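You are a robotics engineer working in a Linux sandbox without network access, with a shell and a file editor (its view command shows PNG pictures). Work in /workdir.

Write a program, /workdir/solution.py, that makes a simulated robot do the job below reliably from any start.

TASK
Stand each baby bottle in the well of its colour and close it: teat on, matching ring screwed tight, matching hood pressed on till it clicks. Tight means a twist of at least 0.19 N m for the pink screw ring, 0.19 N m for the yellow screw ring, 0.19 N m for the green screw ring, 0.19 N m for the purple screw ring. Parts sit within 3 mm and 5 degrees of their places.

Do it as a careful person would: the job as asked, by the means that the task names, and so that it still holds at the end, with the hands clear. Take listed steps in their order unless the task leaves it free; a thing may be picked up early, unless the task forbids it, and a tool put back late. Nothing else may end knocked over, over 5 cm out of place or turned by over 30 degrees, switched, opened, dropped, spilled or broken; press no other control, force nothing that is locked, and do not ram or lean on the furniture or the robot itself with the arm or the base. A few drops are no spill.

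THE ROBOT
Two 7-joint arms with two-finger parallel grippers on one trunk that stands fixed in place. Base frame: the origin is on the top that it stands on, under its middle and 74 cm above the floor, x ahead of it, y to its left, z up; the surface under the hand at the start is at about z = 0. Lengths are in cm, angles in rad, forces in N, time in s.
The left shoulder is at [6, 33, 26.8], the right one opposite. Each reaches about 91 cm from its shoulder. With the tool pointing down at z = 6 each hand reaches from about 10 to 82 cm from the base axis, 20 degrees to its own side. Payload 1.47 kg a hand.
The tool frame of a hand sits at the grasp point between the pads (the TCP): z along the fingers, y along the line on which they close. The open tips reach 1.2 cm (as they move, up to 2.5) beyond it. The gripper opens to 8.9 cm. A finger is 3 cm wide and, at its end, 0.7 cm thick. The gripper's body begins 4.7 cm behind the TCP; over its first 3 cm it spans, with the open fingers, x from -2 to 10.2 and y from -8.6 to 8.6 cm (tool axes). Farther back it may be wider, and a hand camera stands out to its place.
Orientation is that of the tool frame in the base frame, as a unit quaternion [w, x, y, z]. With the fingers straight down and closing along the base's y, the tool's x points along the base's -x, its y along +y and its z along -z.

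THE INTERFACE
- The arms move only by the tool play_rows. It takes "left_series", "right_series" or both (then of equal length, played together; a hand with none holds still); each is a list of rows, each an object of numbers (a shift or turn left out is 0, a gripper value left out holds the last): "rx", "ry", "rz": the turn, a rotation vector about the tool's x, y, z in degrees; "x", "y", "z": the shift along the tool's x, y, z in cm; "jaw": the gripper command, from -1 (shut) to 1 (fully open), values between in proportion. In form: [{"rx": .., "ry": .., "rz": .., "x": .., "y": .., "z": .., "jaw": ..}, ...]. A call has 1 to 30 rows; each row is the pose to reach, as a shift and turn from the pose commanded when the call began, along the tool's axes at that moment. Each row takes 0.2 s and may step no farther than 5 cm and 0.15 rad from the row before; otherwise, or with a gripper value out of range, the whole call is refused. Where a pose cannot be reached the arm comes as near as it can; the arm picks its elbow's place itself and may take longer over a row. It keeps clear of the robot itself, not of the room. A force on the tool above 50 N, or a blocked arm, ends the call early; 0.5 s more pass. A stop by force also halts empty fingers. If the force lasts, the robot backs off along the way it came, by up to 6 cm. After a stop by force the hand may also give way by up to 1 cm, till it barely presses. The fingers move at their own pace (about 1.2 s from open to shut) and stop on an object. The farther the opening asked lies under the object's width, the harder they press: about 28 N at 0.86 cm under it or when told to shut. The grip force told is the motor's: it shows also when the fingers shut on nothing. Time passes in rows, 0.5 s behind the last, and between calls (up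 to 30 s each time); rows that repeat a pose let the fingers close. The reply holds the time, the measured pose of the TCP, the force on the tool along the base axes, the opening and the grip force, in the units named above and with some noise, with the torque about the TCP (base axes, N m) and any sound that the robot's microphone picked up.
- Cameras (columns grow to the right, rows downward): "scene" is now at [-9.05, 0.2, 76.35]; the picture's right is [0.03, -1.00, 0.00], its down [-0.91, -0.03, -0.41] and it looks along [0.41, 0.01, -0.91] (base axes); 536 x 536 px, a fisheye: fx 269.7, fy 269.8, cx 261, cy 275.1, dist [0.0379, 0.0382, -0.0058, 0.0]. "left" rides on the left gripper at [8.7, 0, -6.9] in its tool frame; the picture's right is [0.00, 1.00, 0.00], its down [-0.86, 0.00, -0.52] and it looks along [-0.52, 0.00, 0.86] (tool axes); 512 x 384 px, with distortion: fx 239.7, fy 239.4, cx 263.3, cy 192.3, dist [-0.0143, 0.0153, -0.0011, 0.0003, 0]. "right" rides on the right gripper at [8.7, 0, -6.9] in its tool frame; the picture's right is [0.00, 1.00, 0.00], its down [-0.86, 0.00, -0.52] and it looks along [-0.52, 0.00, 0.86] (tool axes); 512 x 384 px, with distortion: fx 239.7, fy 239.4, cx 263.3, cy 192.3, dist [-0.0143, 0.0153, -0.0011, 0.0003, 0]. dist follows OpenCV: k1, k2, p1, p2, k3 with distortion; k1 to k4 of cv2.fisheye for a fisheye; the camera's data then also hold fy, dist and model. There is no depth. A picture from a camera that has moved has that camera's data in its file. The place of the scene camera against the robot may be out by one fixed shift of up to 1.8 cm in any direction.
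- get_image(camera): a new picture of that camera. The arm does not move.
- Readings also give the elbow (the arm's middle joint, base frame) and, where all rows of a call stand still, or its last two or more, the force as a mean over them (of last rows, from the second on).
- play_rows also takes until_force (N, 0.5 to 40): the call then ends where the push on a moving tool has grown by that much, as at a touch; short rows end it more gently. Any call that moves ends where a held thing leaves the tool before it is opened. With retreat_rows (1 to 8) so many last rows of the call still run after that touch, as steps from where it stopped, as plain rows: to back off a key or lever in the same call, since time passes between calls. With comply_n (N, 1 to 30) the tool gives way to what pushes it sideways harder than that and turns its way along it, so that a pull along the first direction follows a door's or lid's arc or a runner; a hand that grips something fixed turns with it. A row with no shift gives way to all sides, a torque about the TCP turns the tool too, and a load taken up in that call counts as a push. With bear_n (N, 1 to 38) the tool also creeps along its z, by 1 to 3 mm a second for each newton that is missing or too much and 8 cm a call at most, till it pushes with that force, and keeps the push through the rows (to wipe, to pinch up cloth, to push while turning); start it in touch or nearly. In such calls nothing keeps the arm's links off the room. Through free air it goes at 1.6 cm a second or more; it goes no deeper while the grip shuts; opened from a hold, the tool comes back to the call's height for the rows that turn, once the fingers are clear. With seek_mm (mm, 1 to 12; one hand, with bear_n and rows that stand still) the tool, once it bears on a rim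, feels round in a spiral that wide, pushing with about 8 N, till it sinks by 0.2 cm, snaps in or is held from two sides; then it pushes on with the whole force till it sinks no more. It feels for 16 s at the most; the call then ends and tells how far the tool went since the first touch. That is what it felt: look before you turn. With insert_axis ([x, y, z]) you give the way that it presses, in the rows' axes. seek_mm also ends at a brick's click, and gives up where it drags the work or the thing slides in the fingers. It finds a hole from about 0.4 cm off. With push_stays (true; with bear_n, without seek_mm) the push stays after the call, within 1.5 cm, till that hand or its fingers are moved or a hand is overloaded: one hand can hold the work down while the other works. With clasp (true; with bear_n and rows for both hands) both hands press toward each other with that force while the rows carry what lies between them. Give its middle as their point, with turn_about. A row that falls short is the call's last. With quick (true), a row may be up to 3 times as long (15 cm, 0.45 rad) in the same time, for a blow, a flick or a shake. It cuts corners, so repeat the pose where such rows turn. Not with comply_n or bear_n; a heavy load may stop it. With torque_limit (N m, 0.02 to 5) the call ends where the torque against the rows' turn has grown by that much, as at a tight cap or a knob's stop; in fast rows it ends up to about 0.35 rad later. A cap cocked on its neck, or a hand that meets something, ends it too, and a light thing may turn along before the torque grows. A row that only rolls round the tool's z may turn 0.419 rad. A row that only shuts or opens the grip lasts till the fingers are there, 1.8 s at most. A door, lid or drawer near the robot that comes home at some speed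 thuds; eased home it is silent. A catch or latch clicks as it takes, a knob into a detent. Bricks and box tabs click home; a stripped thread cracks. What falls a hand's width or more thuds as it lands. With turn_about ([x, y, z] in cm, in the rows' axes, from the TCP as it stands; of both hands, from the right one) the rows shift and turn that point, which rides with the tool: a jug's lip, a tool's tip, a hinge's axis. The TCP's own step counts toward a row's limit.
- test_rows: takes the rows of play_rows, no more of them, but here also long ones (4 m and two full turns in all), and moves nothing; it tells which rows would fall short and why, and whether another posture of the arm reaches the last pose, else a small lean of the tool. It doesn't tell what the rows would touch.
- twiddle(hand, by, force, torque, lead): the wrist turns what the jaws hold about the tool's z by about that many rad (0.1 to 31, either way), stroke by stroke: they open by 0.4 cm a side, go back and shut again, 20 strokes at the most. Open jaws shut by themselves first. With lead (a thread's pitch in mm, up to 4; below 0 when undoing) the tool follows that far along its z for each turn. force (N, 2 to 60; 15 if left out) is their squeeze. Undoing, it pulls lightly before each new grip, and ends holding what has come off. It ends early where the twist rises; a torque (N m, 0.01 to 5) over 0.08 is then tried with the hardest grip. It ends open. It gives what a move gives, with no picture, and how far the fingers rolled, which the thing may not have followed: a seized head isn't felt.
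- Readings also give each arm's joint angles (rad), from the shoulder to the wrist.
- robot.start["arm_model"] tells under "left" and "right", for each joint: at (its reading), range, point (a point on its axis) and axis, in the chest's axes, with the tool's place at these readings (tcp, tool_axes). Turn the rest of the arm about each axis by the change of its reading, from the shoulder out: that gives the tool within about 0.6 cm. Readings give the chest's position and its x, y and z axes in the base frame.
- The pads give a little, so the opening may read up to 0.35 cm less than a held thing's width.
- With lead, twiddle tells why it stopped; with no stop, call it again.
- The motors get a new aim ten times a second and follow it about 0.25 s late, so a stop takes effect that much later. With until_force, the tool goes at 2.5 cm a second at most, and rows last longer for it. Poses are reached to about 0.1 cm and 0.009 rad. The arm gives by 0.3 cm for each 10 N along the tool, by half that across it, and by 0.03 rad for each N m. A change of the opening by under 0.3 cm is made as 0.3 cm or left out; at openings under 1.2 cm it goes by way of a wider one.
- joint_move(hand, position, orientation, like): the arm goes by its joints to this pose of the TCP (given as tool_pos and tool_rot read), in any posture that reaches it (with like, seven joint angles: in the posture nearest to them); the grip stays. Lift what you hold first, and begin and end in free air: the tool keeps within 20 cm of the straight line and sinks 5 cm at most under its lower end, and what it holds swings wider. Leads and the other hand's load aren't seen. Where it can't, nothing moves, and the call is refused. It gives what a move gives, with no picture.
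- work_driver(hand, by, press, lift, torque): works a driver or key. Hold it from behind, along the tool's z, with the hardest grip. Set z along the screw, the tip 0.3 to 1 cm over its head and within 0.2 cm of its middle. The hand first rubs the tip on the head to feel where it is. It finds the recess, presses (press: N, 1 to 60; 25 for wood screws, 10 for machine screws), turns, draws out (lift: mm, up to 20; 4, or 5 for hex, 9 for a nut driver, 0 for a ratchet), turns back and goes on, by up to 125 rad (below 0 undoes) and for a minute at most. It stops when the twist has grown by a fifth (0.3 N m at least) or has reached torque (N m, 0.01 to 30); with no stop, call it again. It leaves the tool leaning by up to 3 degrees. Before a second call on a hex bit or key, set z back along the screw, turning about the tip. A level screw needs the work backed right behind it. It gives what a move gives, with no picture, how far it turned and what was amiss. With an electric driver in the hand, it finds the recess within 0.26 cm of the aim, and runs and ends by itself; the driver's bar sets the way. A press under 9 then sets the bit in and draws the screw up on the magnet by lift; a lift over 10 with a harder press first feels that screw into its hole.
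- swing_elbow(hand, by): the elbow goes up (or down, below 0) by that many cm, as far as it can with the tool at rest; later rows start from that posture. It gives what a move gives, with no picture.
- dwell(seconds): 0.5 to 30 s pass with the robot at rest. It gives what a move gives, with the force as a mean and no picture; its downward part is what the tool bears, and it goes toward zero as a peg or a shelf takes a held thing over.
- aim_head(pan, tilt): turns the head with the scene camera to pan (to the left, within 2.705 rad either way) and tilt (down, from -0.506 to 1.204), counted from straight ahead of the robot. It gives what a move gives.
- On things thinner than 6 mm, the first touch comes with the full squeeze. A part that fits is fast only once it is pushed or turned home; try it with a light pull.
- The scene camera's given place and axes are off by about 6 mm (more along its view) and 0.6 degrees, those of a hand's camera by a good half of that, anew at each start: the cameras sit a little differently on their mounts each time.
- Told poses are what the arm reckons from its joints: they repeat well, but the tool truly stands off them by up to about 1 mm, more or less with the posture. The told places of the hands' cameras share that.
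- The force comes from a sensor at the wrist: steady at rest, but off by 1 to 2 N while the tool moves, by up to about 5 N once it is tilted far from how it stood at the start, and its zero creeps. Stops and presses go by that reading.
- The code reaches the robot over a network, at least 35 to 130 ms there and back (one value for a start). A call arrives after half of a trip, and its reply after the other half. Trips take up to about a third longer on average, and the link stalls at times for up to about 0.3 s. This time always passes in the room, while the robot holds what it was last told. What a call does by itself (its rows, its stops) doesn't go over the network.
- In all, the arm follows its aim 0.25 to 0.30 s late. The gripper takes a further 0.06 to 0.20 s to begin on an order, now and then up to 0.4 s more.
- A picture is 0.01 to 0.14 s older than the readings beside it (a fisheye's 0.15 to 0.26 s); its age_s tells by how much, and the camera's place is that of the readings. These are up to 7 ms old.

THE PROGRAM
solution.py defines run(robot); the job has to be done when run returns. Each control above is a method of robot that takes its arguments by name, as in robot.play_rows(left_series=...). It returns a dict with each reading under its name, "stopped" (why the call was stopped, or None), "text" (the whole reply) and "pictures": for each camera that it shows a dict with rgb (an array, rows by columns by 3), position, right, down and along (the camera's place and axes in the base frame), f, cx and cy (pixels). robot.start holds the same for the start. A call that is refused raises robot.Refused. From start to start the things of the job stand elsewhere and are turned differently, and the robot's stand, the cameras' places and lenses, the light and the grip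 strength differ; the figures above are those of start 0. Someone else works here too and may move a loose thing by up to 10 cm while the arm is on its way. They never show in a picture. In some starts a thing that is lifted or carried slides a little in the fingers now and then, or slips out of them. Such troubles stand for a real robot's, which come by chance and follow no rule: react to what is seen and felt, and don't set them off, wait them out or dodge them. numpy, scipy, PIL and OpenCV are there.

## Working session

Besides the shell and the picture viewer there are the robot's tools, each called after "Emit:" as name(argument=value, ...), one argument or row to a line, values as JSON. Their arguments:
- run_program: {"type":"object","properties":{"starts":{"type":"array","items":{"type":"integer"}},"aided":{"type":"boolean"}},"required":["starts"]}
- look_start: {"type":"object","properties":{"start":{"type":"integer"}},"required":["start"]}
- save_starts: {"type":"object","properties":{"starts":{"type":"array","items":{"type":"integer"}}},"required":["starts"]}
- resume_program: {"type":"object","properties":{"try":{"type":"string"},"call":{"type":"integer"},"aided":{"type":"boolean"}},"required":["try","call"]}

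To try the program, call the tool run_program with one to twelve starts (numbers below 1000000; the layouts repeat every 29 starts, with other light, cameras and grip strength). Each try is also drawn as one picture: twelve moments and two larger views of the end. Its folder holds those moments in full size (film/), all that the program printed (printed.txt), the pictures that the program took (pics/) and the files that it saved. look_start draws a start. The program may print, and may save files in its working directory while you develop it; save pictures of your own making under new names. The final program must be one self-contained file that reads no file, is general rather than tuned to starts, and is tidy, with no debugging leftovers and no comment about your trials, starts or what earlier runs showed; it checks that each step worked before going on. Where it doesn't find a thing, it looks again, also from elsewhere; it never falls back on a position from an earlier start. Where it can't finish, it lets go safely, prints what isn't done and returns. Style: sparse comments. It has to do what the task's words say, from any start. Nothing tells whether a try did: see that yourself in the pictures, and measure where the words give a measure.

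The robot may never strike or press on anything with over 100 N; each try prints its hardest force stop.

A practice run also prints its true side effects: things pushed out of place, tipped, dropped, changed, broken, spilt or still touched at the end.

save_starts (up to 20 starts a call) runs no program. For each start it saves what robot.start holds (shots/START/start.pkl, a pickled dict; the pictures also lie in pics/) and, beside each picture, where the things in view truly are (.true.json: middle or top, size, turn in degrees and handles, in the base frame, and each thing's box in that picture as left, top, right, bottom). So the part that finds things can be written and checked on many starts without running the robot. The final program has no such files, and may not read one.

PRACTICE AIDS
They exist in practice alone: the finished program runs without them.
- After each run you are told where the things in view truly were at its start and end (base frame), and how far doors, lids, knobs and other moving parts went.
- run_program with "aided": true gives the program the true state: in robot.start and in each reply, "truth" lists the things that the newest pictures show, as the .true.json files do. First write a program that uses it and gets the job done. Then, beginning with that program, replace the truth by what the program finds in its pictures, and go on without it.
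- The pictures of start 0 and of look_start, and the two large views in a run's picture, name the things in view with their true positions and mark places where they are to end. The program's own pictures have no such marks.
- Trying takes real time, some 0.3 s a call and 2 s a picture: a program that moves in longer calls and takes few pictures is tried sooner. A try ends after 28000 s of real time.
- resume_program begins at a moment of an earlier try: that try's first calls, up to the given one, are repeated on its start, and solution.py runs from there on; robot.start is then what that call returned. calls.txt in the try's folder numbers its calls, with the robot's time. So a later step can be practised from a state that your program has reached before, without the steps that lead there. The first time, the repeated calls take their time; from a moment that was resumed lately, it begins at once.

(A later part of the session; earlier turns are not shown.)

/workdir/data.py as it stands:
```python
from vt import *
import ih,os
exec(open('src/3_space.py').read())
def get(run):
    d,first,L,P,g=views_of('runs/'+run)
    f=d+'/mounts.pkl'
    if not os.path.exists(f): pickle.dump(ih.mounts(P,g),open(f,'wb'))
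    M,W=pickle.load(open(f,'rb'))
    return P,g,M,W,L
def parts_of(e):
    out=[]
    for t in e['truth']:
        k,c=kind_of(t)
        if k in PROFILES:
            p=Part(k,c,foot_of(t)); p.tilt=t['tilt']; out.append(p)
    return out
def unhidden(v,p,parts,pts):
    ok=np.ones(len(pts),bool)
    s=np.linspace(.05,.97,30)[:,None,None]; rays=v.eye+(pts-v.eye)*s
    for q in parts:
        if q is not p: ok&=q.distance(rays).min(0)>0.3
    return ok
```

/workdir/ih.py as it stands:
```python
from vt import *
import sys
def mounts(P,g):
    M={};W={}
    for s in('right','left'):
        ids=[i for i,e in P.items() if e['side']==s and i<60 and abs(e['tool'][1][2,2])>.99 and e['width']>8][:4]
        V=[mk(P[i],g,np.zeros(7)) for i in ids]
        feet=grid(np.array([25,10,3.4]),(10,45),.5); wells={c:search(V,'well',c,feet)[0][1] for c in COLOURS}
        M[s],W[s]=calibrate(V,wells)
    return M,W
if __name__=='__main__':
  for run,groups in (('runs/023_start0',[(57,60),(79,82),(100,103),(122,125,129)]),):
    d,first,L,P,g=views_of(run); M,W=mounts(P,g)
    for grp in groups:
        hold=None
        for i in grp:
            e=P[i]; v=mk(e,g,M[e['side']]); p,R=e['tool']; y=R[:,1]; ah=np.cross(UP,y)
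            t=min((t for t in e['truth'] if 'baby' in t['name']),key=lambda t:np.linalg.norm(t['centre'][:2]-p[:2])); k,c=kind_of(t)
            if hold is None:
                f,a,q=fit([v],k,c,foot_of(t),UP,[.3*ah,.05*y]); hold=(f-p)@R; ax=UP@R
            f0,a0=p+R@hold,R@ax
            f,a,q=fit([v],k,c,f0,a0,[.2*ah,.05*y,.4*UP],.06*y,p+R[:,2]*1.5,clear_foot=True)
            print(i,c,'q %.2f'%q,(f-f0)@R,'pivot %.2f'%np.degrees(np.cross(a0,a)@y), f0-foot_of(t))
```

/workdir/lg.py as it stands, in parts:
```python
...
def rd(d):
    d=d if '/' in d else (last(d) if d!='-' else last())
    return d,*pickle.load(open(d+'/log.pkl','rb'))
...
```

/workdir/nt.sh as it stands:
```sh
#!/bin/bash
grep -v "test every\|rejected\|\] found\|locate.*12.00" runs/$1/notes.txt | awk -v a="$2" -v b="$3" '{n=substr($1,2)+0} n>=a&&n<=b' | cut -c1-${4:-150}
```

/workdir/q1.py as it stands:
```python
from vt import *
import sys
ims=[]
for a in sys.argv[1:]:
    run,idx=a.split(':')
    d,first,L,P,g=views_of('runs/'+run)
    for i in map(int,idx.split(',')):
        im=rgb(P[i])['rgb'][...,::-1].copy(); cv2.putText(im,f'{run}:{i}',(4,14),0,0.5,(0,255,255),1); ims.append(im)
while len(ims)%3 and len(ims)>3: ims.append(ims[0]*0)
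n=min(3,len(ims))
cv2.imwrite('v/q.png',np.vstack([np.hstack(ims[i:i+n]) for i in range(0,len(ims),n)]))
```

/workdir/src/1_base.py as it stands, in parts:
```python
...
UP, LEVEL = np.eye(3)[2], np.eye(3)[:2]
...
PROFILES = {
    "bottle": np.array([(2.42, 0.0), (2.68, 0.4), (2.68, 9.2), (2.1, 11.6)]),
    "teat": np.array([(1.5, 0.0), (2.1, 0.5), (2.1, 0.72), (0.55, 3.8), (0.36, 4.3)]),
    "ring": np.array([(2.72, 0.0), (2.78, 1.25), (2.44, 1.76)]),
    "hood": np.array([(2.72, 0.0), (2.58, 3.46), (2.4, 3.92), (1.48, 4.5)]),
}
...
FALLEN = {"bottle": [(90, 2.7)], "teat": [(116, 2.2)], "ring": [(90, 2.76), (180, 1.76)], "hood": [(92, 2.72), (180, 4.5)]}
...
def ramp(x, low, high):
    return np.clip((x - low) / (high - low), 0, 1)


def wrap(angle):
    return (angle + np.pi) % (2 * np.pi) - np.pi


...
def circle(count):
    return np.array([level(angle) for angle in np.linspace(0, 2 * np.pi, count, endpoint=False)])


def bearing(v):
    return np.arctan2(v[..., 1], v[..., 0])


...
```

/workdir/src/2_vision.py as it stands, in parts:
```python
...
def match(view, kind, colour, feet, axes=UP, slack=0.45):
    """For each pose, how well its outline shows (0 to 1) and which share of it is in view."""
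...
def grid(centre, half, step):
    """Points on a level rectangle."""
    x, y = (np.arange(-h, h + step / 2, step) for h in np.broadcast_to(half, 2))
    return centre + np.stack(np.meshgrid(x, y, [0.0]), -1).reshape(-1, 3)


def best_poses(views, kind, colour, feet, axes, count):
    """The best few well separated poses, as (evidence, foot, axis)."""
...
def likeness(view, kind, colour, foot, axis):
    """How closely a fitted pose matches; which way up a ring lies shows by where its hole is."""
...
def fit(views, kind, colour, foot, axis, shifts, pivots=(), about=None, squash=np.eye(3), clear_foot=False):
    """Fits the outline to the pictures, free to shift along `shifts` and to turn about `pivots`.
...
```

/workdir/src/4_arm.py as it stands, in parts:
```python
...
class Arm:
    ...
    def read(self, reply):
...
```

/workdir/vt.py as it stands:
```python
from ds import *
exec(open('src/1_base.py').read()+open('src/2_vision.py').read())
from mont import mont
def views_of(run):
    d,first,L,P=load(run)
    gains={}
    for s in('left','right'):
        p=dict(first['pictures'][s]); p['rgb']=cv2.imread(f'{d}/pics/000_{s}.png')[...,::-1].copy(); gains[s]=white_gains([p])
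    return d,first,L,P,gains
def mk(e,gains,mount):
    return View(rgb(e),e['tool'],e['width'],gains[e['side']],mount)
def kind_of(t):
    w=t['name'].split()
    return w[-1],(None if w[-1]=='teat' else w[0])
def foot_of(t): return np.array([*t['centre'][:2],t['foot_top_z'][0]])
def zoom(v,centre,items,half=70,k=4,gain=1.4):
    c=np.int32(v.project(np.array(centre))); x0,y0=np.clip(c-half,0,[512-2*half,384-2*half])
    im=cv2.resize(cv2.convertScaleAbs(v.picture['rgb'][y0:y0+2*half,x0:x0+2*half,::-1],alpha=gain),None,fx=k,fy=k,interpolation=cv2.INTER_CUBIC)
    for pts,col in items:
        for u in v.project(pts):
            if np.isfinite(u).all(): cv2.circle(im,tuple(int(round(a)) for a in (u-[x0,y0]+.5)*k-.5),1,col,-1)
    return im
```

Emit:
run_program(
  starts=[0,1,12,17],
  aided=true,
)

```text
start 0: the program ran to its end; ended at 1110 s after 539 calls; force stops 0; side effects: none; picture: runs/032_start0/film.png
truly, at the start (base frame, cm): pink baby bottle middle [52.7, -27.6, 5.8], turned 43.0 degrees; bottle teat middle [21.4, 38.7, 2.2], turned -135.0 degrees; yellow baby bottle middle [32.6, 26.2, 5.8], turned -28.0 degrees; bottle teat middle [18.7, -21.4, 2.2], turned -134.0 degrees; green baby bottle middle [9.5, -11.4, 5.8], turned 1.0 degrees; bottle teat middle [33.0, -10.7, 2.2], turned -52.0 degrees; purple baby bottle middle [41.8, 19.4, 5.8], turned 0.0 degrees; bottle teat middle [8.3, 18.9, 2.2], turned 135.0 degrees; pink screw ring middle [35.6, -20.5, 0.9], turned 109.0 degrees; pink bottle hood middle [32.7, 14.9, 2.3], turned -77.0 degrees; yellow screw ring middle [30.2, -42.7, 0.9], turned 113.0 degrees; yellow bottle hood middle [42.4, 6.7, 2.3], turned -77.0 degrees; green screw ring middle [34.3, 2.3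, 0.9], turned -90.0 degrees; green bottle hood middle [42.3, -48.3, 2.3], turned 76.0 degrees; purple screw ring middle [17.9, 28.8, 0.9], turned 16.0 degrees; purple bottle hood middle [43.0, -3.4, 2.3], turned -75.0 degrees
truly, at the end (base frame, cm): pink baby bottle middle [52.7, -27.6, 5.8], turned 43.0 degrees; bottle teat middle [21.4, 38.7, 2.2], turned -135.0 degrees; yellow baby bottle middle [42.1, 49.8, 5.8], turned -45.0 degrees; bottle teat middle [18.7, -21.4, 2.2], turned -134.0 degrees; green baby bottle middle [9.5, -11.4, 5.8], turned 1.0 degrees; bottle teat middle [32.2, -35.9, 2.2], turned -82.0 degrees; purple baby bottle middle [41.8, 19.4, 5.8], turned 0.0 degrees; bottle teat middle [8.3, 18.9, 2.2], turned 135.0 degrees; pink screw ring middle [35.6, -20.5, 0.9], turned 109.0 degrees; pink bottle hood middle [32.7, 14.9, 2.3], turned -77.0 degrees; yellow screw ring middle [56.2, -43.9, 0.9], turned 16.0 degrees; yellow bottle hood middle [42.4, 6.7, 2.3], turned -77.0 degrees; green screw ring middle [34.3, 2.3, 0.9], turned -90.0 degrees; green bottle hood middle [42.4, -48.4, 2.3], turned 77.0 degrees; purple screw ring middle [17.9, 28.8, 0.9], turned 16.0 degrees; purple bottle hood middle [40.1, -7.8, 2.3], turned -65.0 degrees
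Setback: the yellow ring could not be picked up
Setback: the yellow ring could not be picked up
pink: not done: bottle in its well, teat on, ring screwed tight, hood clicked on
yellow: not done: bottle in its well, teat on, ring screwed tight, hood clicked on
green: not done: bottle in its well, teat on, ring screwed tight, hood clicked on
purple: not done: bottle in its well, teat on, ring screwed tight, hood clicked on

start 1: the program ran to its end; ended at 768 s after 379 calls; force stops 0; side effects: none; picture: runs/032_start1/film.png
truly, at the start (base frame, cm): pink baby bottle middle [11.1, -10.6, 5.8], turned 98.0 degrees; yellow baby bottle middle [42.2, 45.2, 5.8], turned 25.0 degrees; bottle teat middle [33.7, 23.3, 2.2], turned -136.0 degrees; green baby bottle middle [17.0, 1.1, 5.8], turned -21.0 degrees; bottle teat middle [33.5, -41.6, 2.2], turned 81.0 degrees; purple baby bottle middle [32.6, 34.2, 5.8], turned -133.0 degrees; bottle teat middle [9.7, 15.7, 2.2], turned 38.0 degrees; pink screw ring middle [9.7, -19.6, 0.9], turned 75.0 degrees; pink bottle hood middle [41.1, 10.0, 2.3], turned -151.0 degrees; yellow screw ring middle [36.7, -12.8, 0.9], turned 175.0 degrees; yellow bottle hood middle [28.6, 56.8, 2.3], turned -163.0 degrees; green screw ring middle [42.5, 24.1, 0.9], turned -41.0 degrees; green bottle hood middle [46.9, -21.3, 2.3], turned -86.0 degrees; purple screw ring middle [25.4, 44.7, 0.9], turned -178.0 degrees; purple bottle hood middle [35.2, 0.2, 2.3], turned -167.0 degrees; leaflet middle [59.3, 9.3, 13.3], turned -94.0 degrees
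truly, at the end (base frame, cm): pink baby bottle middle [11.1, -10.6, 5.8], turned 98.0 degrees; yellow baby bottle middle [56.1, 42.1, 5.8], turned -96.0 degrees; bottle teat middle [33.7, 23.3, 2.2], turned -136.0 degrees; green baby bottle middle [17.0, 1.1, 5.8], turned -21.0 degrees; bottle teat middle [32.1, -26.0, 2.2], turned -166.0 degrees; purple baby bottle middle [32.6, 34.2, 5.8], turned -133.0 degrees; bottle teat middle [9.7, 15.7, 2.2], turned 38.0 degrees; pink screw ring middle [9.7, -19.6, 0.9], turned 75.0 degrees; pink bottle hood middle [41.1, 10.0, 2.3], turned -151.0 degrees; yellow screw ring middle [36.7, -12.8, 0.9], turned 175.0 degrees; yellow bottle hood middle [28.6, 56.8, 2.3], turned -163.0 degrees; green screw ring middle [43.9, 50.0, 0.9], turned 33.0 degrees; green bottle hood middle [56.4, -18.3, 2.7], turned 108.0 degrees; purple bottle hood middle [35.2, 0.2, 2.3], turned -167.0 degrees; leaflet middle [59.3, 9.3, 13.3], turned -94.0 degrees
Setback: out of reach
pink: not done: bottle in its well, teat on, ring screwed tight, hood clicked on
yellow: not done: bottle in its well, teat on, ring screwed tight, hood clicked on
green: not done: bottle in its well, teat on, ring screwed tight, hood clicked on
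purple: not done: bottle in its well, teat on, ring screwed tight, hood clicked on

start 12: the program ran to its end; ended at 850 s after 456 calls; force stops 0; side effects: none; picture: runs/032_start12/film.png
truly, at the start (base frame, cm): pink baby bottle middle [43.9, -10.2, 5.8], turned -138.0 degrees; bottle teat middle [24.8, 43.4, 2.2], turned 91.0 degrees; yellow baby bottle middle [48.0, 28.8, 5.8], turned 179.0 degrees; bottle teat middle [51.8, -34.7, 2.2], turned -155.0 degrees; green baby bottle middle [33.3, -33.7, 5.8], turned -154.0 degrees; bottle teat middle [19.5, -38.6, 2.2], turned 114.0 degrees; purple baby bottle middle [42.5, 3.9, 5.8], turned 76.0 degrees; bottle teat middle [13.7, 14.6, 2.2], turned -169.0 degrees; pink screw ring middle [28.3, -24.9, 0.9], turned -101.0 degrees; pink bottle hood middle [37.9, 15.7, 2.3], turned 169.0 degrees; yellow screw ring middle [33.8, -1.5, 0.9], turned -177.0 degrees; yellow bottle hood middle [34.6, 27.9, 2.3], turned 103.0 degrees; green screw ring middle [34.5, 6.7, 0.9], turned 96.0 degrees; green bottle hood middle [43.1, -46.5, 2.3], turned -10.0 degrees; purple screw ring middle [16.4, 23.5, 0.9], turned -69.0 degrees; purple bottle hood middle [41.8, -22.8, 2.3], turned 163.0 degrees
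truly, at the end (base frame, cm): pink baby bottle middle [43.9, -10.2, 5.8], turned -138.0 degrees; yellow baby bottle middle [48.0, 28.8, 5.8], turned 179.0 degrees; bottle teat middle [46.3, -54.2, 1.3], turned 71.0 degrees; green baby bottle middle [33.4, -33.7, 5.8], turned -154.0 degrees; bottle teat middle [19.5, -38.6, 2.2], turned 114.0 degrees; purple baby bottle middle [32.0, -50.1, 5.8], turned 35.0 degrees; pink screw ring middle [28.3, -24.9, 0.9], turned -101.0 degrees; pink bottle hood middle [37.9, 15.7, 2.3], turned 169.0 degrees; yellow screw ring middle [40.0, 42.0, 0.9], turned 61.0 degrees; yellow bottle hood middle [34.6, 27.9, 2.3], turned 103.0 degrees; green screw ring middle [34.5, 6.7, 0.9], turned 96.0 degrees; green bottle hood middle [39.2, -43.8, 2.3], turned -128.0 degrees; purple screw ring middle [16.4, 23.5, 0.9], turned -69.0 degrees; purple bottle hood middle [41.8, -22.8, 2.3], turned 163.0 degrees
Setback: the teat could not be picked up
Setback: the teat could not be picked up
Setback: the teat could not be picked up
pink: not done: bottle in its well, teat on, ring screwed tight, hood clicked on
yellow: not done: bottle in its well, teat on, ring screwed tight, hood clicked on
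green: not done: bottle in its well, teat on, ring screwed tight, hood clicked on
purple: not done: bottle in its well, teat on, ring screwed tight, hood clicked on

start 17: the program ran to its end; ended at 765 s after 455 calls; force stops 0; side effects: none; picture: runs/032_start17/film.png
truly, at the start (base frame, cm): pink baby bottle middle [39.7, -60.7, 5.8], turned -7.0 degrees; bottle teat middle [29.1, 20.5, 2.2], turned 169.0 degrees; yellow baby bottle middle [44.7, 18.3, 5.8], turned -148.0 degrees; bottle teat middle [39.4, -12.7, 2.2], turned -127.0 degrees; bottle teat middle [27.4, -34.0, 2.2], turned 42.0 degrees; purple baby bottle middle [17.9, -14.5, 5.8], turned 98.0 degrees; bottle teat middle [10.4, -9.3, 2.2], turned -61.0 degrees; pink screw ring middle [40.4, -35.9, 0.9], turned -92.0 degrees; pink bottle hood middle [36.8, 5.0, 2.3], turned 85.0 degrees; yellow screw ring middle [38.8, -50.4, 0.9], turned 7.0 degrees; yellow bottle hood middle [42.2, 32.7, 2.3], turned 11.0 degrees; green screw ring middle [11.9, 3.0, 0.9], turned 38.0 degrees; green bottle hood middle [20.0, -37.9, 2.3], turned 86.0 degrees; purple screw ring middle [18.1, 19.4, 0.9], turned 66.0 degrees; purple bottle hood middle [38.7, -23.9, 2.3], turned -59.0 degrees; leaflet middle [59.2, -10.0, 13.3], turned -92.0 degrees
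truly, at the end (base frame, cm): pink baby bottle middle [57.3, -51.1, 2.6], turned 70.0 degrees; bottle teat middle [29.1, 20.5, 2.2], turned 169.0 degrees; yellow baby bottle middle [44.7, 18.3, 5.8], turned -148.0 degrees; bottle teat middle [32.0, 33.9, 2.2], turned 42.0 degrees; green baby bottle middle [24.1, -51.5, 5.8], turned -139.0 degrees; pink screw ring middle [40.0, -12.1, 0.9], turned 138.0 degrees; pink bottle hood middle [36.8, 5.0, 2.3], turned 85.0 degrees; yellow screw ring middle [38.8, -50.4, 0.9], turned 7.0 degrees; yellow bottle hood middle [49.7, 36.0, 2.7], turned -171.0 degrees; green screw ring middle [11.9, 3.0, 0.9], turned 38.0 degrees; green bottle hood middle [20.0, -37.9, 2.3], turned 86.0 degrees; purple screw ring middle [18.1, 19.4, 0.9], turned 66.0 degrees; purple bottle hood middle [38.7, -23.9, 2.3], turned -59.0 degrees
Setback: the yellow hood could not be picked up
Setback: the yellow hood could not be picked up
Setback: the yellow hood could not be picked up
Setback: the yellow hood could not be picked up
Setback: the yellow hood could not be picked up
pink: not done: bottle in its well, teat on, ring screwed tight, hood clicked on
yellow: not done: bottle in its well, teat on, ring screwed tight, hood clicked on
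green: not done: bottle in its well, teat on, ring screwed tight, hood clicked on
purple: not done: bottle in its well, teat on, ring screwed tight, hood clicked on
```

```bash
cd /workdir; cat > sn.sh <<'EOF'
#!/bin/bash
# summary notes: sn.sh RUN a b [pattern]
./nt.sh $1 $2 $3 ${5:-140} | grep -E "${4:-pick|stand up|MISSED|TOUCHED|MOVED|SETBACK|aside|ASIDE|RELAY|refused|TUMBLE|START}" | sed 's/  */ /g'
EOF
chmod +x sn.sh; for s in 0 1; do echo == $s; awk '/START RIGHTING/{f=1} /found|TUMBLED/{if(!f && substr($1,2)+0>60)print} f' runs/032_start$s/notes.txt | grep -E "found|pick|stand up|MISSED|TOUCHED|MOVED|SETBACK|aside|ASIDE|refused" | sed 's/  */ /g' | cut -c1-120 | head -36; done
```

```text
== 0
[101] refused it found no way there; nothing moved
[103] refused it found no way there; nothing moved
[104] refused it found no way there; nothing moved
[106] refused it found no way there; nothing moved
[107] refused it found no way there; nothing moved
[109] refused it found no way there; nothing moved
[110] refused it found no way there; nothing moved
[112] refused it found no way there; nothing moved
[113] refused it found no way there; nothing moved
[115] refused it found no way there; nothing moved
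[157] found purple hood [44.66 -3.01 2.72] [ 0.67 -0.74 -0.03] 1.77
[157] found yellow ring [ 55.5 -46.5 1.76] [ 0. 0. -1.] 1.08
[157] found yellow bottle [31.84 54.46 2.7 ] [-0.1 -0.99 0. ] 0.75
[157] found teat [ 40.28 -44.85 2.2 ] [-0.28 0.85 -0.44] 0.70
[160] pick purple hood [ 0.67 -0.74 -0.03] right lean -12.00 fold 0 cost 3.03
[164] MOVED purple hood
[170] pick purple hood [-0.65 -0.76 -0.03] left lean -61.00 fold 0 cost 6.73
[171] MOVED purple hood
[176] pick purple hood [ 0.71 -0.7 -0.03] right lean -5.00 fold 0 cost 4.11
[189] stand up purple hood lean 56.00 of 87.36 cost 4.89 8.53 [40.1 -8.79 6.61]
[207] found purple hood [ 40. -10.5 0. ] [0. 0. 1.] 1.57
[207] found yellow ring [ 55.5 -46.5 0. ] [0. 0. 1.] 1.40
[207] found teat [ 40.28 -44.85 2.2 ] [-0.28 0.85 -0.44] 1.34
[224] found purple hood [ 40. -10.5 0. ] [0. 0. 1.] 2.70
[224] found yellow ring [ 55.5 -46.5 1.76] [ 0. 0. -1.] 2.43
[224] found teat [ 40.28 -44.85 2.2 ] [-0.28 0.85 -0.44] 2.20
[224] found yellow bottle [31.84 54.46 2.7 ] [-0.1 -0.99 0. ] 1.30
[227] pick purple hood [0. 0. 1.] right lean 0.00 fold 0 cost 0.00
[240] aside purple hood [40.03 -7.95 0.1 ]
[246] pick yellow ring [ 0. 0. -1.] right lean -61.00 fold 0 cost 6.10
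[247] MOVED yellow ring
[251] pick yellow ring [0. 0. 1.] right lean 0.00 fold 0 cost 0.14
[252] MOVED yellow ring
[256] pick yellow ring [ 0. 0. -1.] right lean -61.00 fold 0 cost 6.10
[257] MOVED yellow ring
[261] pick yellow ring [0. 0. 1.] right lean 0.00 fold 0 cost 0.14
== 1
[103] refused it found no way there; nothing moved
[105] refused it found no way there; nothing moved
[148] found teat [ 49.09 -45.11 2.2 ] [-0.09 -0.89 -0.44] 1.06
[148] found green hood [ 46.5 -27.23 2.72] [ 0.5 0.87 -0.03] 1.04
[148] found green ring [51. 53. 1.76] [ 0. 0. -1.] 0.83
[148] found yellow bottle [34.5 54.43 2.7 ] [ 0.5 -0.87 0. ] 0.80
[151] pick teat [-0.09 -0.89 -0.44] right lean 37.00 fold 0 cost 3.26
[152] MOVED teat
[156] pick teat [ 0.7 0.56 -0.44] right lean 37.00 fold 0 cost 3.26
[157] MOVED teat
[161] pick teat [-0.14 -0.89 -0.44] right lean 37.00 fold 0 cost 3.26
[172] refused it found no way there; nothing moved
[176] stand up teat lean -66.00 of -79.03 cost 5.78 2.17 [ 48.54 -45.74 2.91]
[194] found teat [ 49.5 -46. 0. ] [0. 0. 1.] 1.64
[194] found yellow bottle [34.5 54.43 2.7 ] [ 0.5 -0.87 0. ] 1.39
[194] found green hood [ 47. -26. 4.5] [ 0. 0. -1.] 1.08
[194] found green ring [51.5 53. 0. ] [0. 0. 1.] 0.99
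[198] pick teat [0. 0. 1.] right lean 0.00 fold 0 cost 0.33
[211] aside teat [ 31.99 -25.98 -0.02]
[218] pick yellow bottle [ 0.5 -0.87 0. ] left lean 37.00 fold 0 cost 3.67
[222] ASIDE
[236] stand up yellow bottle lean -52.00 of -53.08 cost 4.91 0.00 [56.97 41.82 8.02]
[254] found green ring [51. 53. 0.] [0. 0. 1.] 1.30
[254] found green hood [ 47. -26. 4.5] [ 0. 0. -1.] 1.07
[254] found yellow bottle [57.5 42. 0. ] [0. 0. 1.] 0.81
[258] pick green ring [0. 0. 1.] left lean 0.00 fold 0 cost 0.40
[273] aside green ring [44.02 50.03 -0.05]
[280] pick green hood [ 0. 0. -1.] right lean -61.00 fold 0 cost 6.38
[292] stand up green hood lean 52.00 of 119.01 cost 4.54 20.79 [ 44.96 -24.83 5.81]
[314] found green hood [ 57.21 -19.99 2.72] [-0.1 0.99 -0.03] 1.59
[314] found yellow bottle [58. 42. 0.] [0. 0. 1.] 0.69
[327] found green hood [ 55.04 -18.42 2.72] [ 0.98 0.21 -0.03] 3.02
[327] found yellow bottle [58. 42. 0.] [0. 0. 1.] 1.23
[327] SETBACK out of reach 
[345] found green hood [ 57.21 -19.99 2.72] [-0.1 0.99 -0.03] 1.65
[345] found yellow bottle [58. 42. 0.] [0. 0. 1.] 0.70
```

```bash
cd /workdir; python3 - <<'EOF'
from lg import *
_,f,L=rd('runs/032_start0')
for t in L[163][2]['truth']:
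    if t['tilt']>5: print(t)
EOF
./nt.sh 032_start0 161 178 | grep locate | cut -c1-130;  ./nt.sh 032_start0 247 253 | grep locate | cut -c1-130; python3 q1.py 032_start0:161,164,171,247,252 032_start1:152,281,219
```

```text
{'name': 'yellow baby bottle', 'centre': [31.4, 48.9, 2.7], 'size': [5.4, 5.4, 11.6], 'yaw': 173.0, 'tilt': 90, 'foot_top_z': [-1.2, 6.6]}
{'name': 'bottle teat', 'centre': [39.9, -42.7, 1.3], 'size': [4.2, 4.2, 4.3], 'yaw': -40.0, 'tilt': 114, 'foot_top_z': [-1.9, 4.6]}
{'name': 'yellow screw ring', 'centre': [55.4, -46.3, 0.9], 'size': [5.6, 5.6, 1.8], 'yaw': 138.0, 'tilt': 180, 'foot_top_z': [0.0, 1.9]}
{'name': 'purple bottle hood', 'centre': [46.5, -4.5, 2.7], 'size': [5.6, 5.6, 4.5], 'yaw': -134.0, 'tilt': 90, 'foot_top_z': [-0.7, 6.1]}
[161] locate purple hood 1.50 score 0.43 quality 0.50 [45.92 -4.34  0.  ] [0. 0. 1.] 0.54
[161] locate purple hood 1.50 score 0.53 quality 0.92 [44.69 -3.06  2.72] [ 0.71 -0.7  -0.03] 0.84
[161] locate purple hood 1.50 score 0.42 quality 0.66 [47.49 -5.57  2.72] [-0.74  0.67 -0.03] 0.45
[161] locate purple hood 1.50 score 0.44 quality 0.59 [46.2  -4.65  4.5 ] [ 0.  0. -1.] 0.45
[164] locate purple hood 1.50 score 0.43 quality 0.61 [45.69 -3.94  0.  ] [0. 0. 1.] 0.60
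[164] locate purple hood 1.50 score 0.50 quality 0.77 [44.83 -5.38  2.72] [ 0.75  0.66 -0.03] 0.66
[164] locate purple hood 1.50 score 0.43 quality 0.75 [47.31 -2.87  2.72] [-0.65 -0.76 -0.03] 0.76
[164] locate purple hood 1.50 score 0.46 quality 0.53 [46.09 -4.43  4.5 ] [ 0.  0. -1.] 0.55
[171] locate purple hood 1.50 score 0.44 quality 0.48 [46.35 -4.62  0.  ] [0. 0. 1.] 0.54
[171] locate purple hood 1.50 score 0.51 quality 0.97 [44.74 -3.04  2.72] [ 0.71 -0.7  -0.03] 0.73
[171] locate purple hood 1.50 score 0.33 quality 0.56 [47.49 -6.46  2.72] [-0.8   0.6  -0.03] 0.70
[171] locate purple hood 1.50 score 0.33 quality 0.48 [46.04 -4.53  4.5 ] [ 0.  0. -1.] 0.50
[177] locate purple hood 1.50 score 0.38 quality 0.67 [46.43 -4.99  0.  ] [0. 0. 1.] 0.51
[177] locate purple hood 1.50 score 0.55 quality 0.83 [44.78 -3.27  2.72] [ 0.75 -0.67 -0.03] 0.86
[177] locate purple hood 1.50 score 0.35 quality 0.59 [48.03 -5.63  2.72] [-0.76  0.65 -0.03] 0.60
[177] locate purple hood 1.50 score 0.39 quality 0.73 [46.17 -4.56  4.5 ] [ 0.  0. -1.] 0.37
[247] locate yellow ring 1.50 score 0.55 quality 1.00 [ 55.38 -46.36   0.  ] [0. 0. 1.] 1.60
[247] locate yellow ring 1.50 score 0.42 quality 0.77 [ 55.79 -46.37   2.76] [-0.96 -0.28  0.  ] 0.85
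[247] locate yellow ring 1.50 score 0.05 quality 0.33 [ 58.92 -49.07   2.76] [-0.97 -0.26  0.  ] 0.21
[247] locate yellow ring 1.50 score 0.55 quality 1.00 [ 55.37 -46.38   1.76] [ 0.  0. -1.] 1.55
[252] locate yellow ring 1.50 score 0.55 quality 1.00 [ 55.13 -46.48   0.  ] [0. 0. 1.] 1.18
[252] locate yellow ring 1.50 score 0.42 quality 0.84 [ 55.61 -45.72   2.76] [ 0.26 -0.96  0.  ] 0.77
[252] locate yellow ring 1.50 score 0.55 quality 1.00 [ 55.21 -46.43   1.76] [ 0.  0. -1.] 1.92
```

View /workdir/v/q.png

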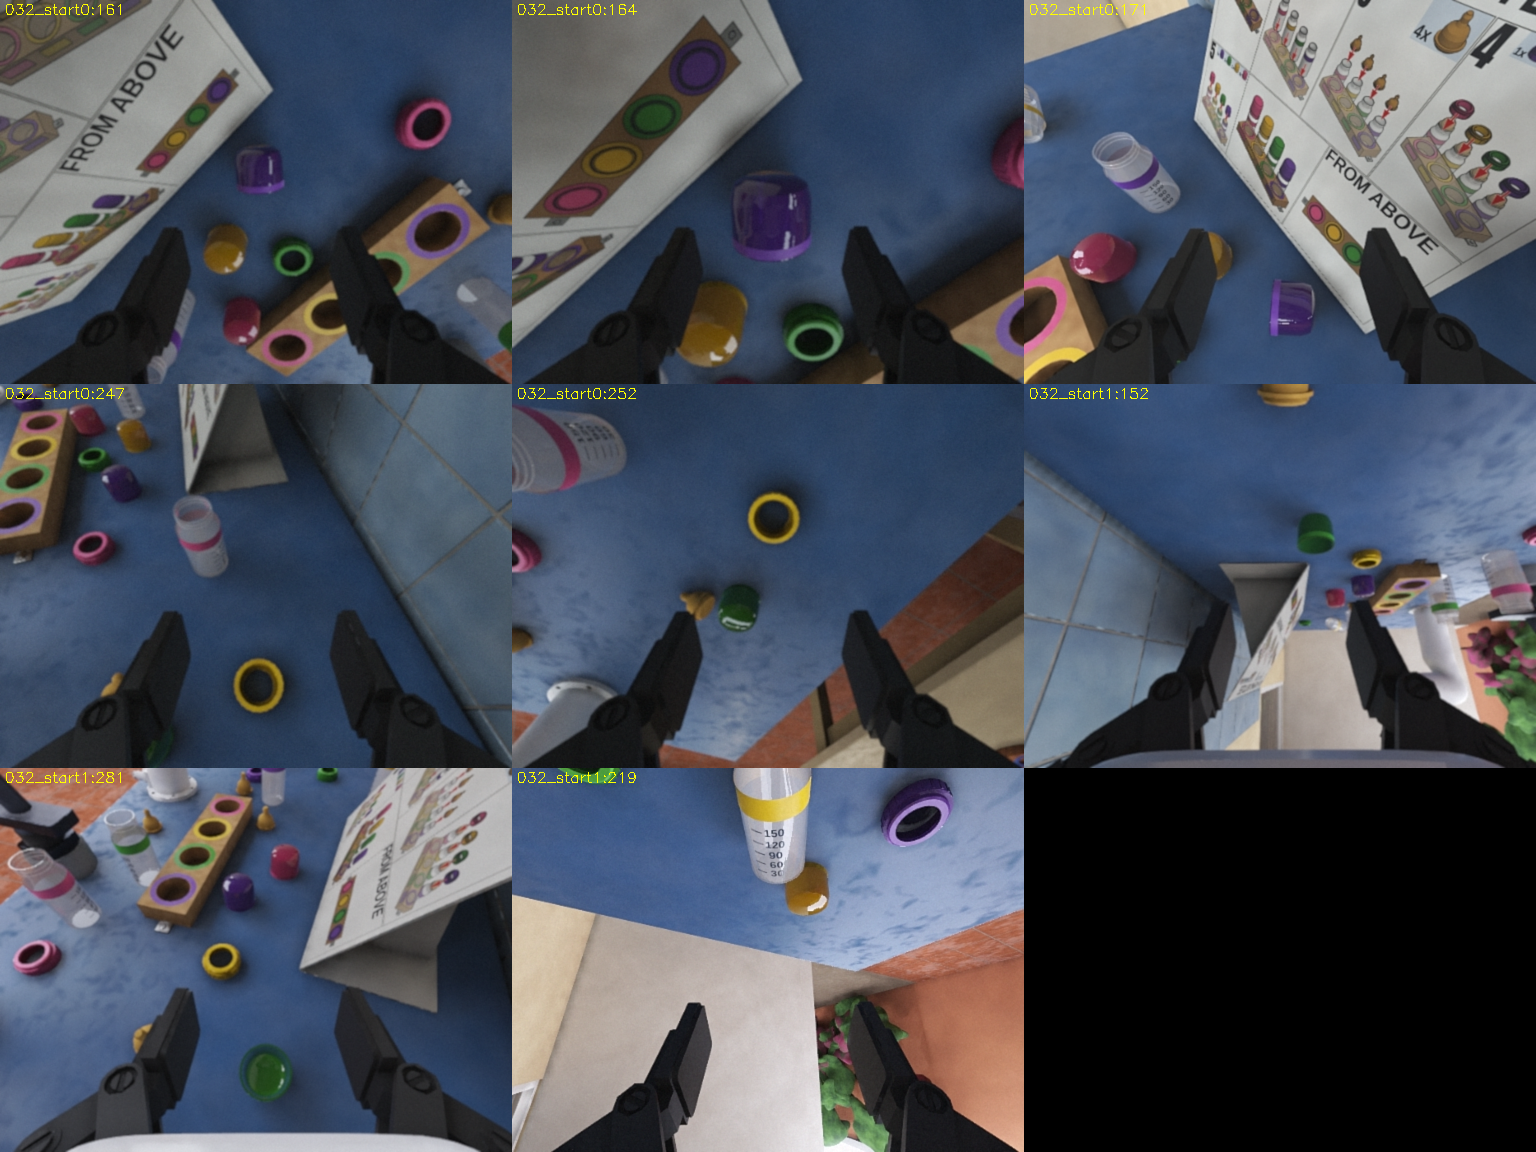

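```bash
cd /workdir; cat > q9.py <<'EOF'
from data import *
import time,sys
def cands(views,kind,colour,mid):
    spots=grid(mid*[1,1,0],1.5,0.5); out=[]; h=PROFILES[kind][-1,1]/2
    for deg,height in [(0,0)]+FALLEN[kind]:
        t=np.radians(deg)
        for a in np.sin(t)*circle(12 if deg%180 else 1)+np.cos(t)*UP:
            feet=spots+UP*height-a*[1,1,0]*h
            for s,f,_ in best_poses(views,kind,colour,feet,np.broadcast_to(a,feet.shape),1): out.append((s,f,a,deg))
    out.sort(key=lambda e:-e[0]); keep=[e for e in out if e[3]%180==0]+[e for e in out if e[3]%180][:5]; res=[]
    for s,f,a,deg in keep:
        ly=deg%180>0
        f,a,q=fit(views,kind,colour,f,a,LEVEL,.3*UP*ly,f+a*h,clear_foot=ly)
        w=np.array([ramp(match(v,kind,colour,f[None],a)[1][0],.5,.9)*30/np.linalg.norm(v.eye-f) for v in views])
        lk=np.array([likeness(v,kind,colour,f,a) for v in views])
        res.append((deg,np.degrees(bearing(a))*ly,s,q,(np.nan_to_num(lk)*w).sum()/w.sum(),(np.maximum(np.nan_to_num(lk)-.3,0)*w).sum()/w.sum(),f+a*h))
    return res
for run in sys.argv[1:]:
    P,g,M,W,L=get(run); N=open('runs/'+run+'/notes.txt').read(); seen=set()
    for i in sorted({int(m[1]) for m in re.finditer(r'\[(\d+)\] missing',N)})[1:]:
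        ids=[k for k in range(i-19,i+1) if k in P and P[k]['tool'][0][2]>36][-6:]
        views=[mk(P[k],g,M[P[k]['side']]) for k in ids]
        T={(t['name'],tuple(np.round(np.array(t['centre'])/2))):t for k in ids for t in P[k]['truth'] if kind_of(t)[0] in PROFILES}
        F=[(m[1],np.array(m[2].split(),float)) for m in re.finditer(r'\[%d\] found (.*?) \[(.*?)\]'%i,N)]
        for key,t in T.items():
            k,c=kind_of(t); cen=np.array(t['centre'])
            if key in seen or not(t['tilt']>5 or any(k in n and np.linalg.norm((f-cen)[:2])<2 for n,f in F)): continue
            seen.add(key); t0=time.time(); R=cands(views,k,c,cen+[.4,-.3,0])
            line=f'{run[4:]} {i} {(c or "")[:3]} {k} T{t["tilt"]} '
            for col in(2,3,4):
                R.sort(key=lambda e:-e[col])
                if not R: continue
                b=R[0]; o=next((e for e in R if e[0]!=b[0] or abs(wrap(np.radians(e[1]-b[1])))>.4),b)
                line+=f'| {"" if abs(b[0]-t["tilt"])<8 else "XX"}{b[0]}/{b[1]:.0f} {b[col]:.2f}>{o[0]}/{o[1]:.0f} {o[col]:.2f} '
            print(line,f'e{np.linalg.norm((R[0][-1]-cen)[:2]):.2f}' if R else '')
EOF
python3 q9.py 032_start0 032_start1 > v/a.txt & python3 q9.py 032_start12 032_start17 > v/b.txt; wait; cat v/a.txt v/b.txt
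```

```text
start0 157 yel bottle T90 | 90/-100 0.36>90/-100 0.36 | 90/-100 0.72>90/-100 0.72 | 90/-100 0.53>90/-100 0.53  e0.38
start0 157  teat T114 | 116/107 0.61>116/-32 0.41 | 116/-32 0.82>116/107 0.76 | 116/105 0.70>116/-130 0.47  e0.13
start0 157 yel ring T180 | 180/0 1.06>0/0 0.87 | 180/0 0.99>0/0 0.84 | 180/0 1.28>0/0 0.80  e0.17
start0 157 pur hood T90 | 92/-50 1.60>92/62 1.24 | 92/-50 0.73>92/-138 0.66 | 92/-47 0.61>92/-138 0.47  e0.24
start0 207 pur hood T0 | 0/0 1.55>92/5 0.59 | 0/0 0.88>92/150 0.52 | 0/0 0.80>92/5 0.43  e0.18
start0 331  teat T0 | 0/0 0.55>116/-76 0.54 | 0/0 1.00>116/-76 0.97 | 0/0 0.94>116/-76 0.89  e0.09
start0 440 yel ring T0 | 0/0 1.09>180/0 1.01 | 0/0 0.98>180/0 0.83 | 0/0 1.32>180/0 0.99  e0.17
start0 538 yel bottle T0 | 0/0 0.68>0/0 0.68 | 0/0 0.60>0/0 0.60 | 0/0 0.64>0/0 0.64  e0.13
start1 148 yel bottle T90 | 90/-60 0.70>90/-60 0.70 | 90/-60 0.67>90/-60 0.67 | 90/-60 0.46>90/-60 0.46  e0.08
start1 148  teat T114 | 116/-98 1.02>0/0 0.79 | 116/-98 0.83>116/14 0.80 | 116/-98 0.83>0/0 0.62  e0.05
start1 148 gre ring T0 | XX180/0 0.87>0/0 0.87 | XX180/0 0.86>0/0 0.74 | 0/0 0.82>180/0 0.68  e0.34
start1 148 gre hood T180 | 180/0 1.12>92/54 1.11 | 180/0 0.78>92/-30 0.75 | 180/0 0.79>92/54 0.51  e0.10
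start1 194  teat T0 | 0/0 1.64>116/10 1.11 | 0/0 0.98>116/-91 0.80 | 0/0 0.97>116/10 0.56  e0.01
start1 254 yel bottle T0 | 0/0 0.84>0/0 0.84 | 0/0 0.69>0/0 0.69 | 0/0 0.70>0/0 0.70  e0.21
start1 314 gre hood T90 | 92/28 0.76>92/101 0.76 | 92/5 0.44>92/101 0.39 | 92/101 0.46>92/28 0.44  e0.76
start12 144  teat T114 | 116/-43 1.07>0/0 0.72 | 116/-43 1.00>116/-141 0.70 | 116/-43 0.96>0/0 0.50  e0.18
start12 144 pur bottle T90 | 90/-82 0.83>90/-82 0.83 | 90/-82 0.85>90/-82 0.85 | 90/-82 0.63>90/-82 0.63  e0.05
start12 144 yel ring T180 | XX0/0 0.99>180/0 0.94 | 180/0 0.95>0/0 0.85 | 180/0 1.32>0/0 0.79  e0.20
start12 144 gre hood T180 | 180/0 1.10>92/-130 0.97 | 180/0 0.89>92/109 0.66 | 180/0 0.89>92/109 0.69  e0.14
start12 178 pur bottle T0 | 0/0 0.83>0/0 0.83 | 0/0 0.77>0/0 0.77 | 0/0 0.77>0/0 0.77  e0.13
start12 214 gre hood T180 | 180/0 0.75>92/-167 0.71 | 180/0 0.77>92/-153 0.48 | 180/0 0.63>92/-167 0.45  e0.21
start12 318 yel ring T0 | 0/0 1.10>180/0 1.01 | 0/0 0.95>180/0 0.54 | 0/0 1.47>180/0 0.89  e0.12
start12 385 gre hood T180 | 180/0 0.57>92/82 0.52 | XX92/82 0.76>180/0 0.76 | 180/0 0.84>0/0 0.74  e0.17
start17 149 pin bottle T90 | 90/159 0.48>90/159 0.48 | 90/159 0.73>90/159 0.73 | 90/159 0.45>90/159 0.45  e0.09
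start17 149  teat T0 | 0/0 1.16>116/-88 0.67 | 0/0 0.81>116/-111 0.78 | 0/0 0.87>116/-88 0.46  e0.10
start17 149 pin ring T180 | 180/0 0.65>0/0 0.61 | 180/0 0.90>0/0 0.87 | 180/0 1.80>0/0 1.35  e0.15
start17 149 yel hood T180 | 180/0 0.72>0/0 0.59 | 180/0 0.71>92/138 0.59 | 180/0 0.75>0/0 0.65  e0.07
start17 202 yel hood T90 | 92/-79 0.92>92/-173 0.71 | 92/-75 0.76>92/91 0.68 | 92/-79 0.64>92/-173 0.48  e0.25
start17 328 pin ring T0 | 0/0 0.66>180/0 0.63 | 0/0 0.98>180/0 0.81 | 0/0 1.70>180/0 1.61  e0.16
```

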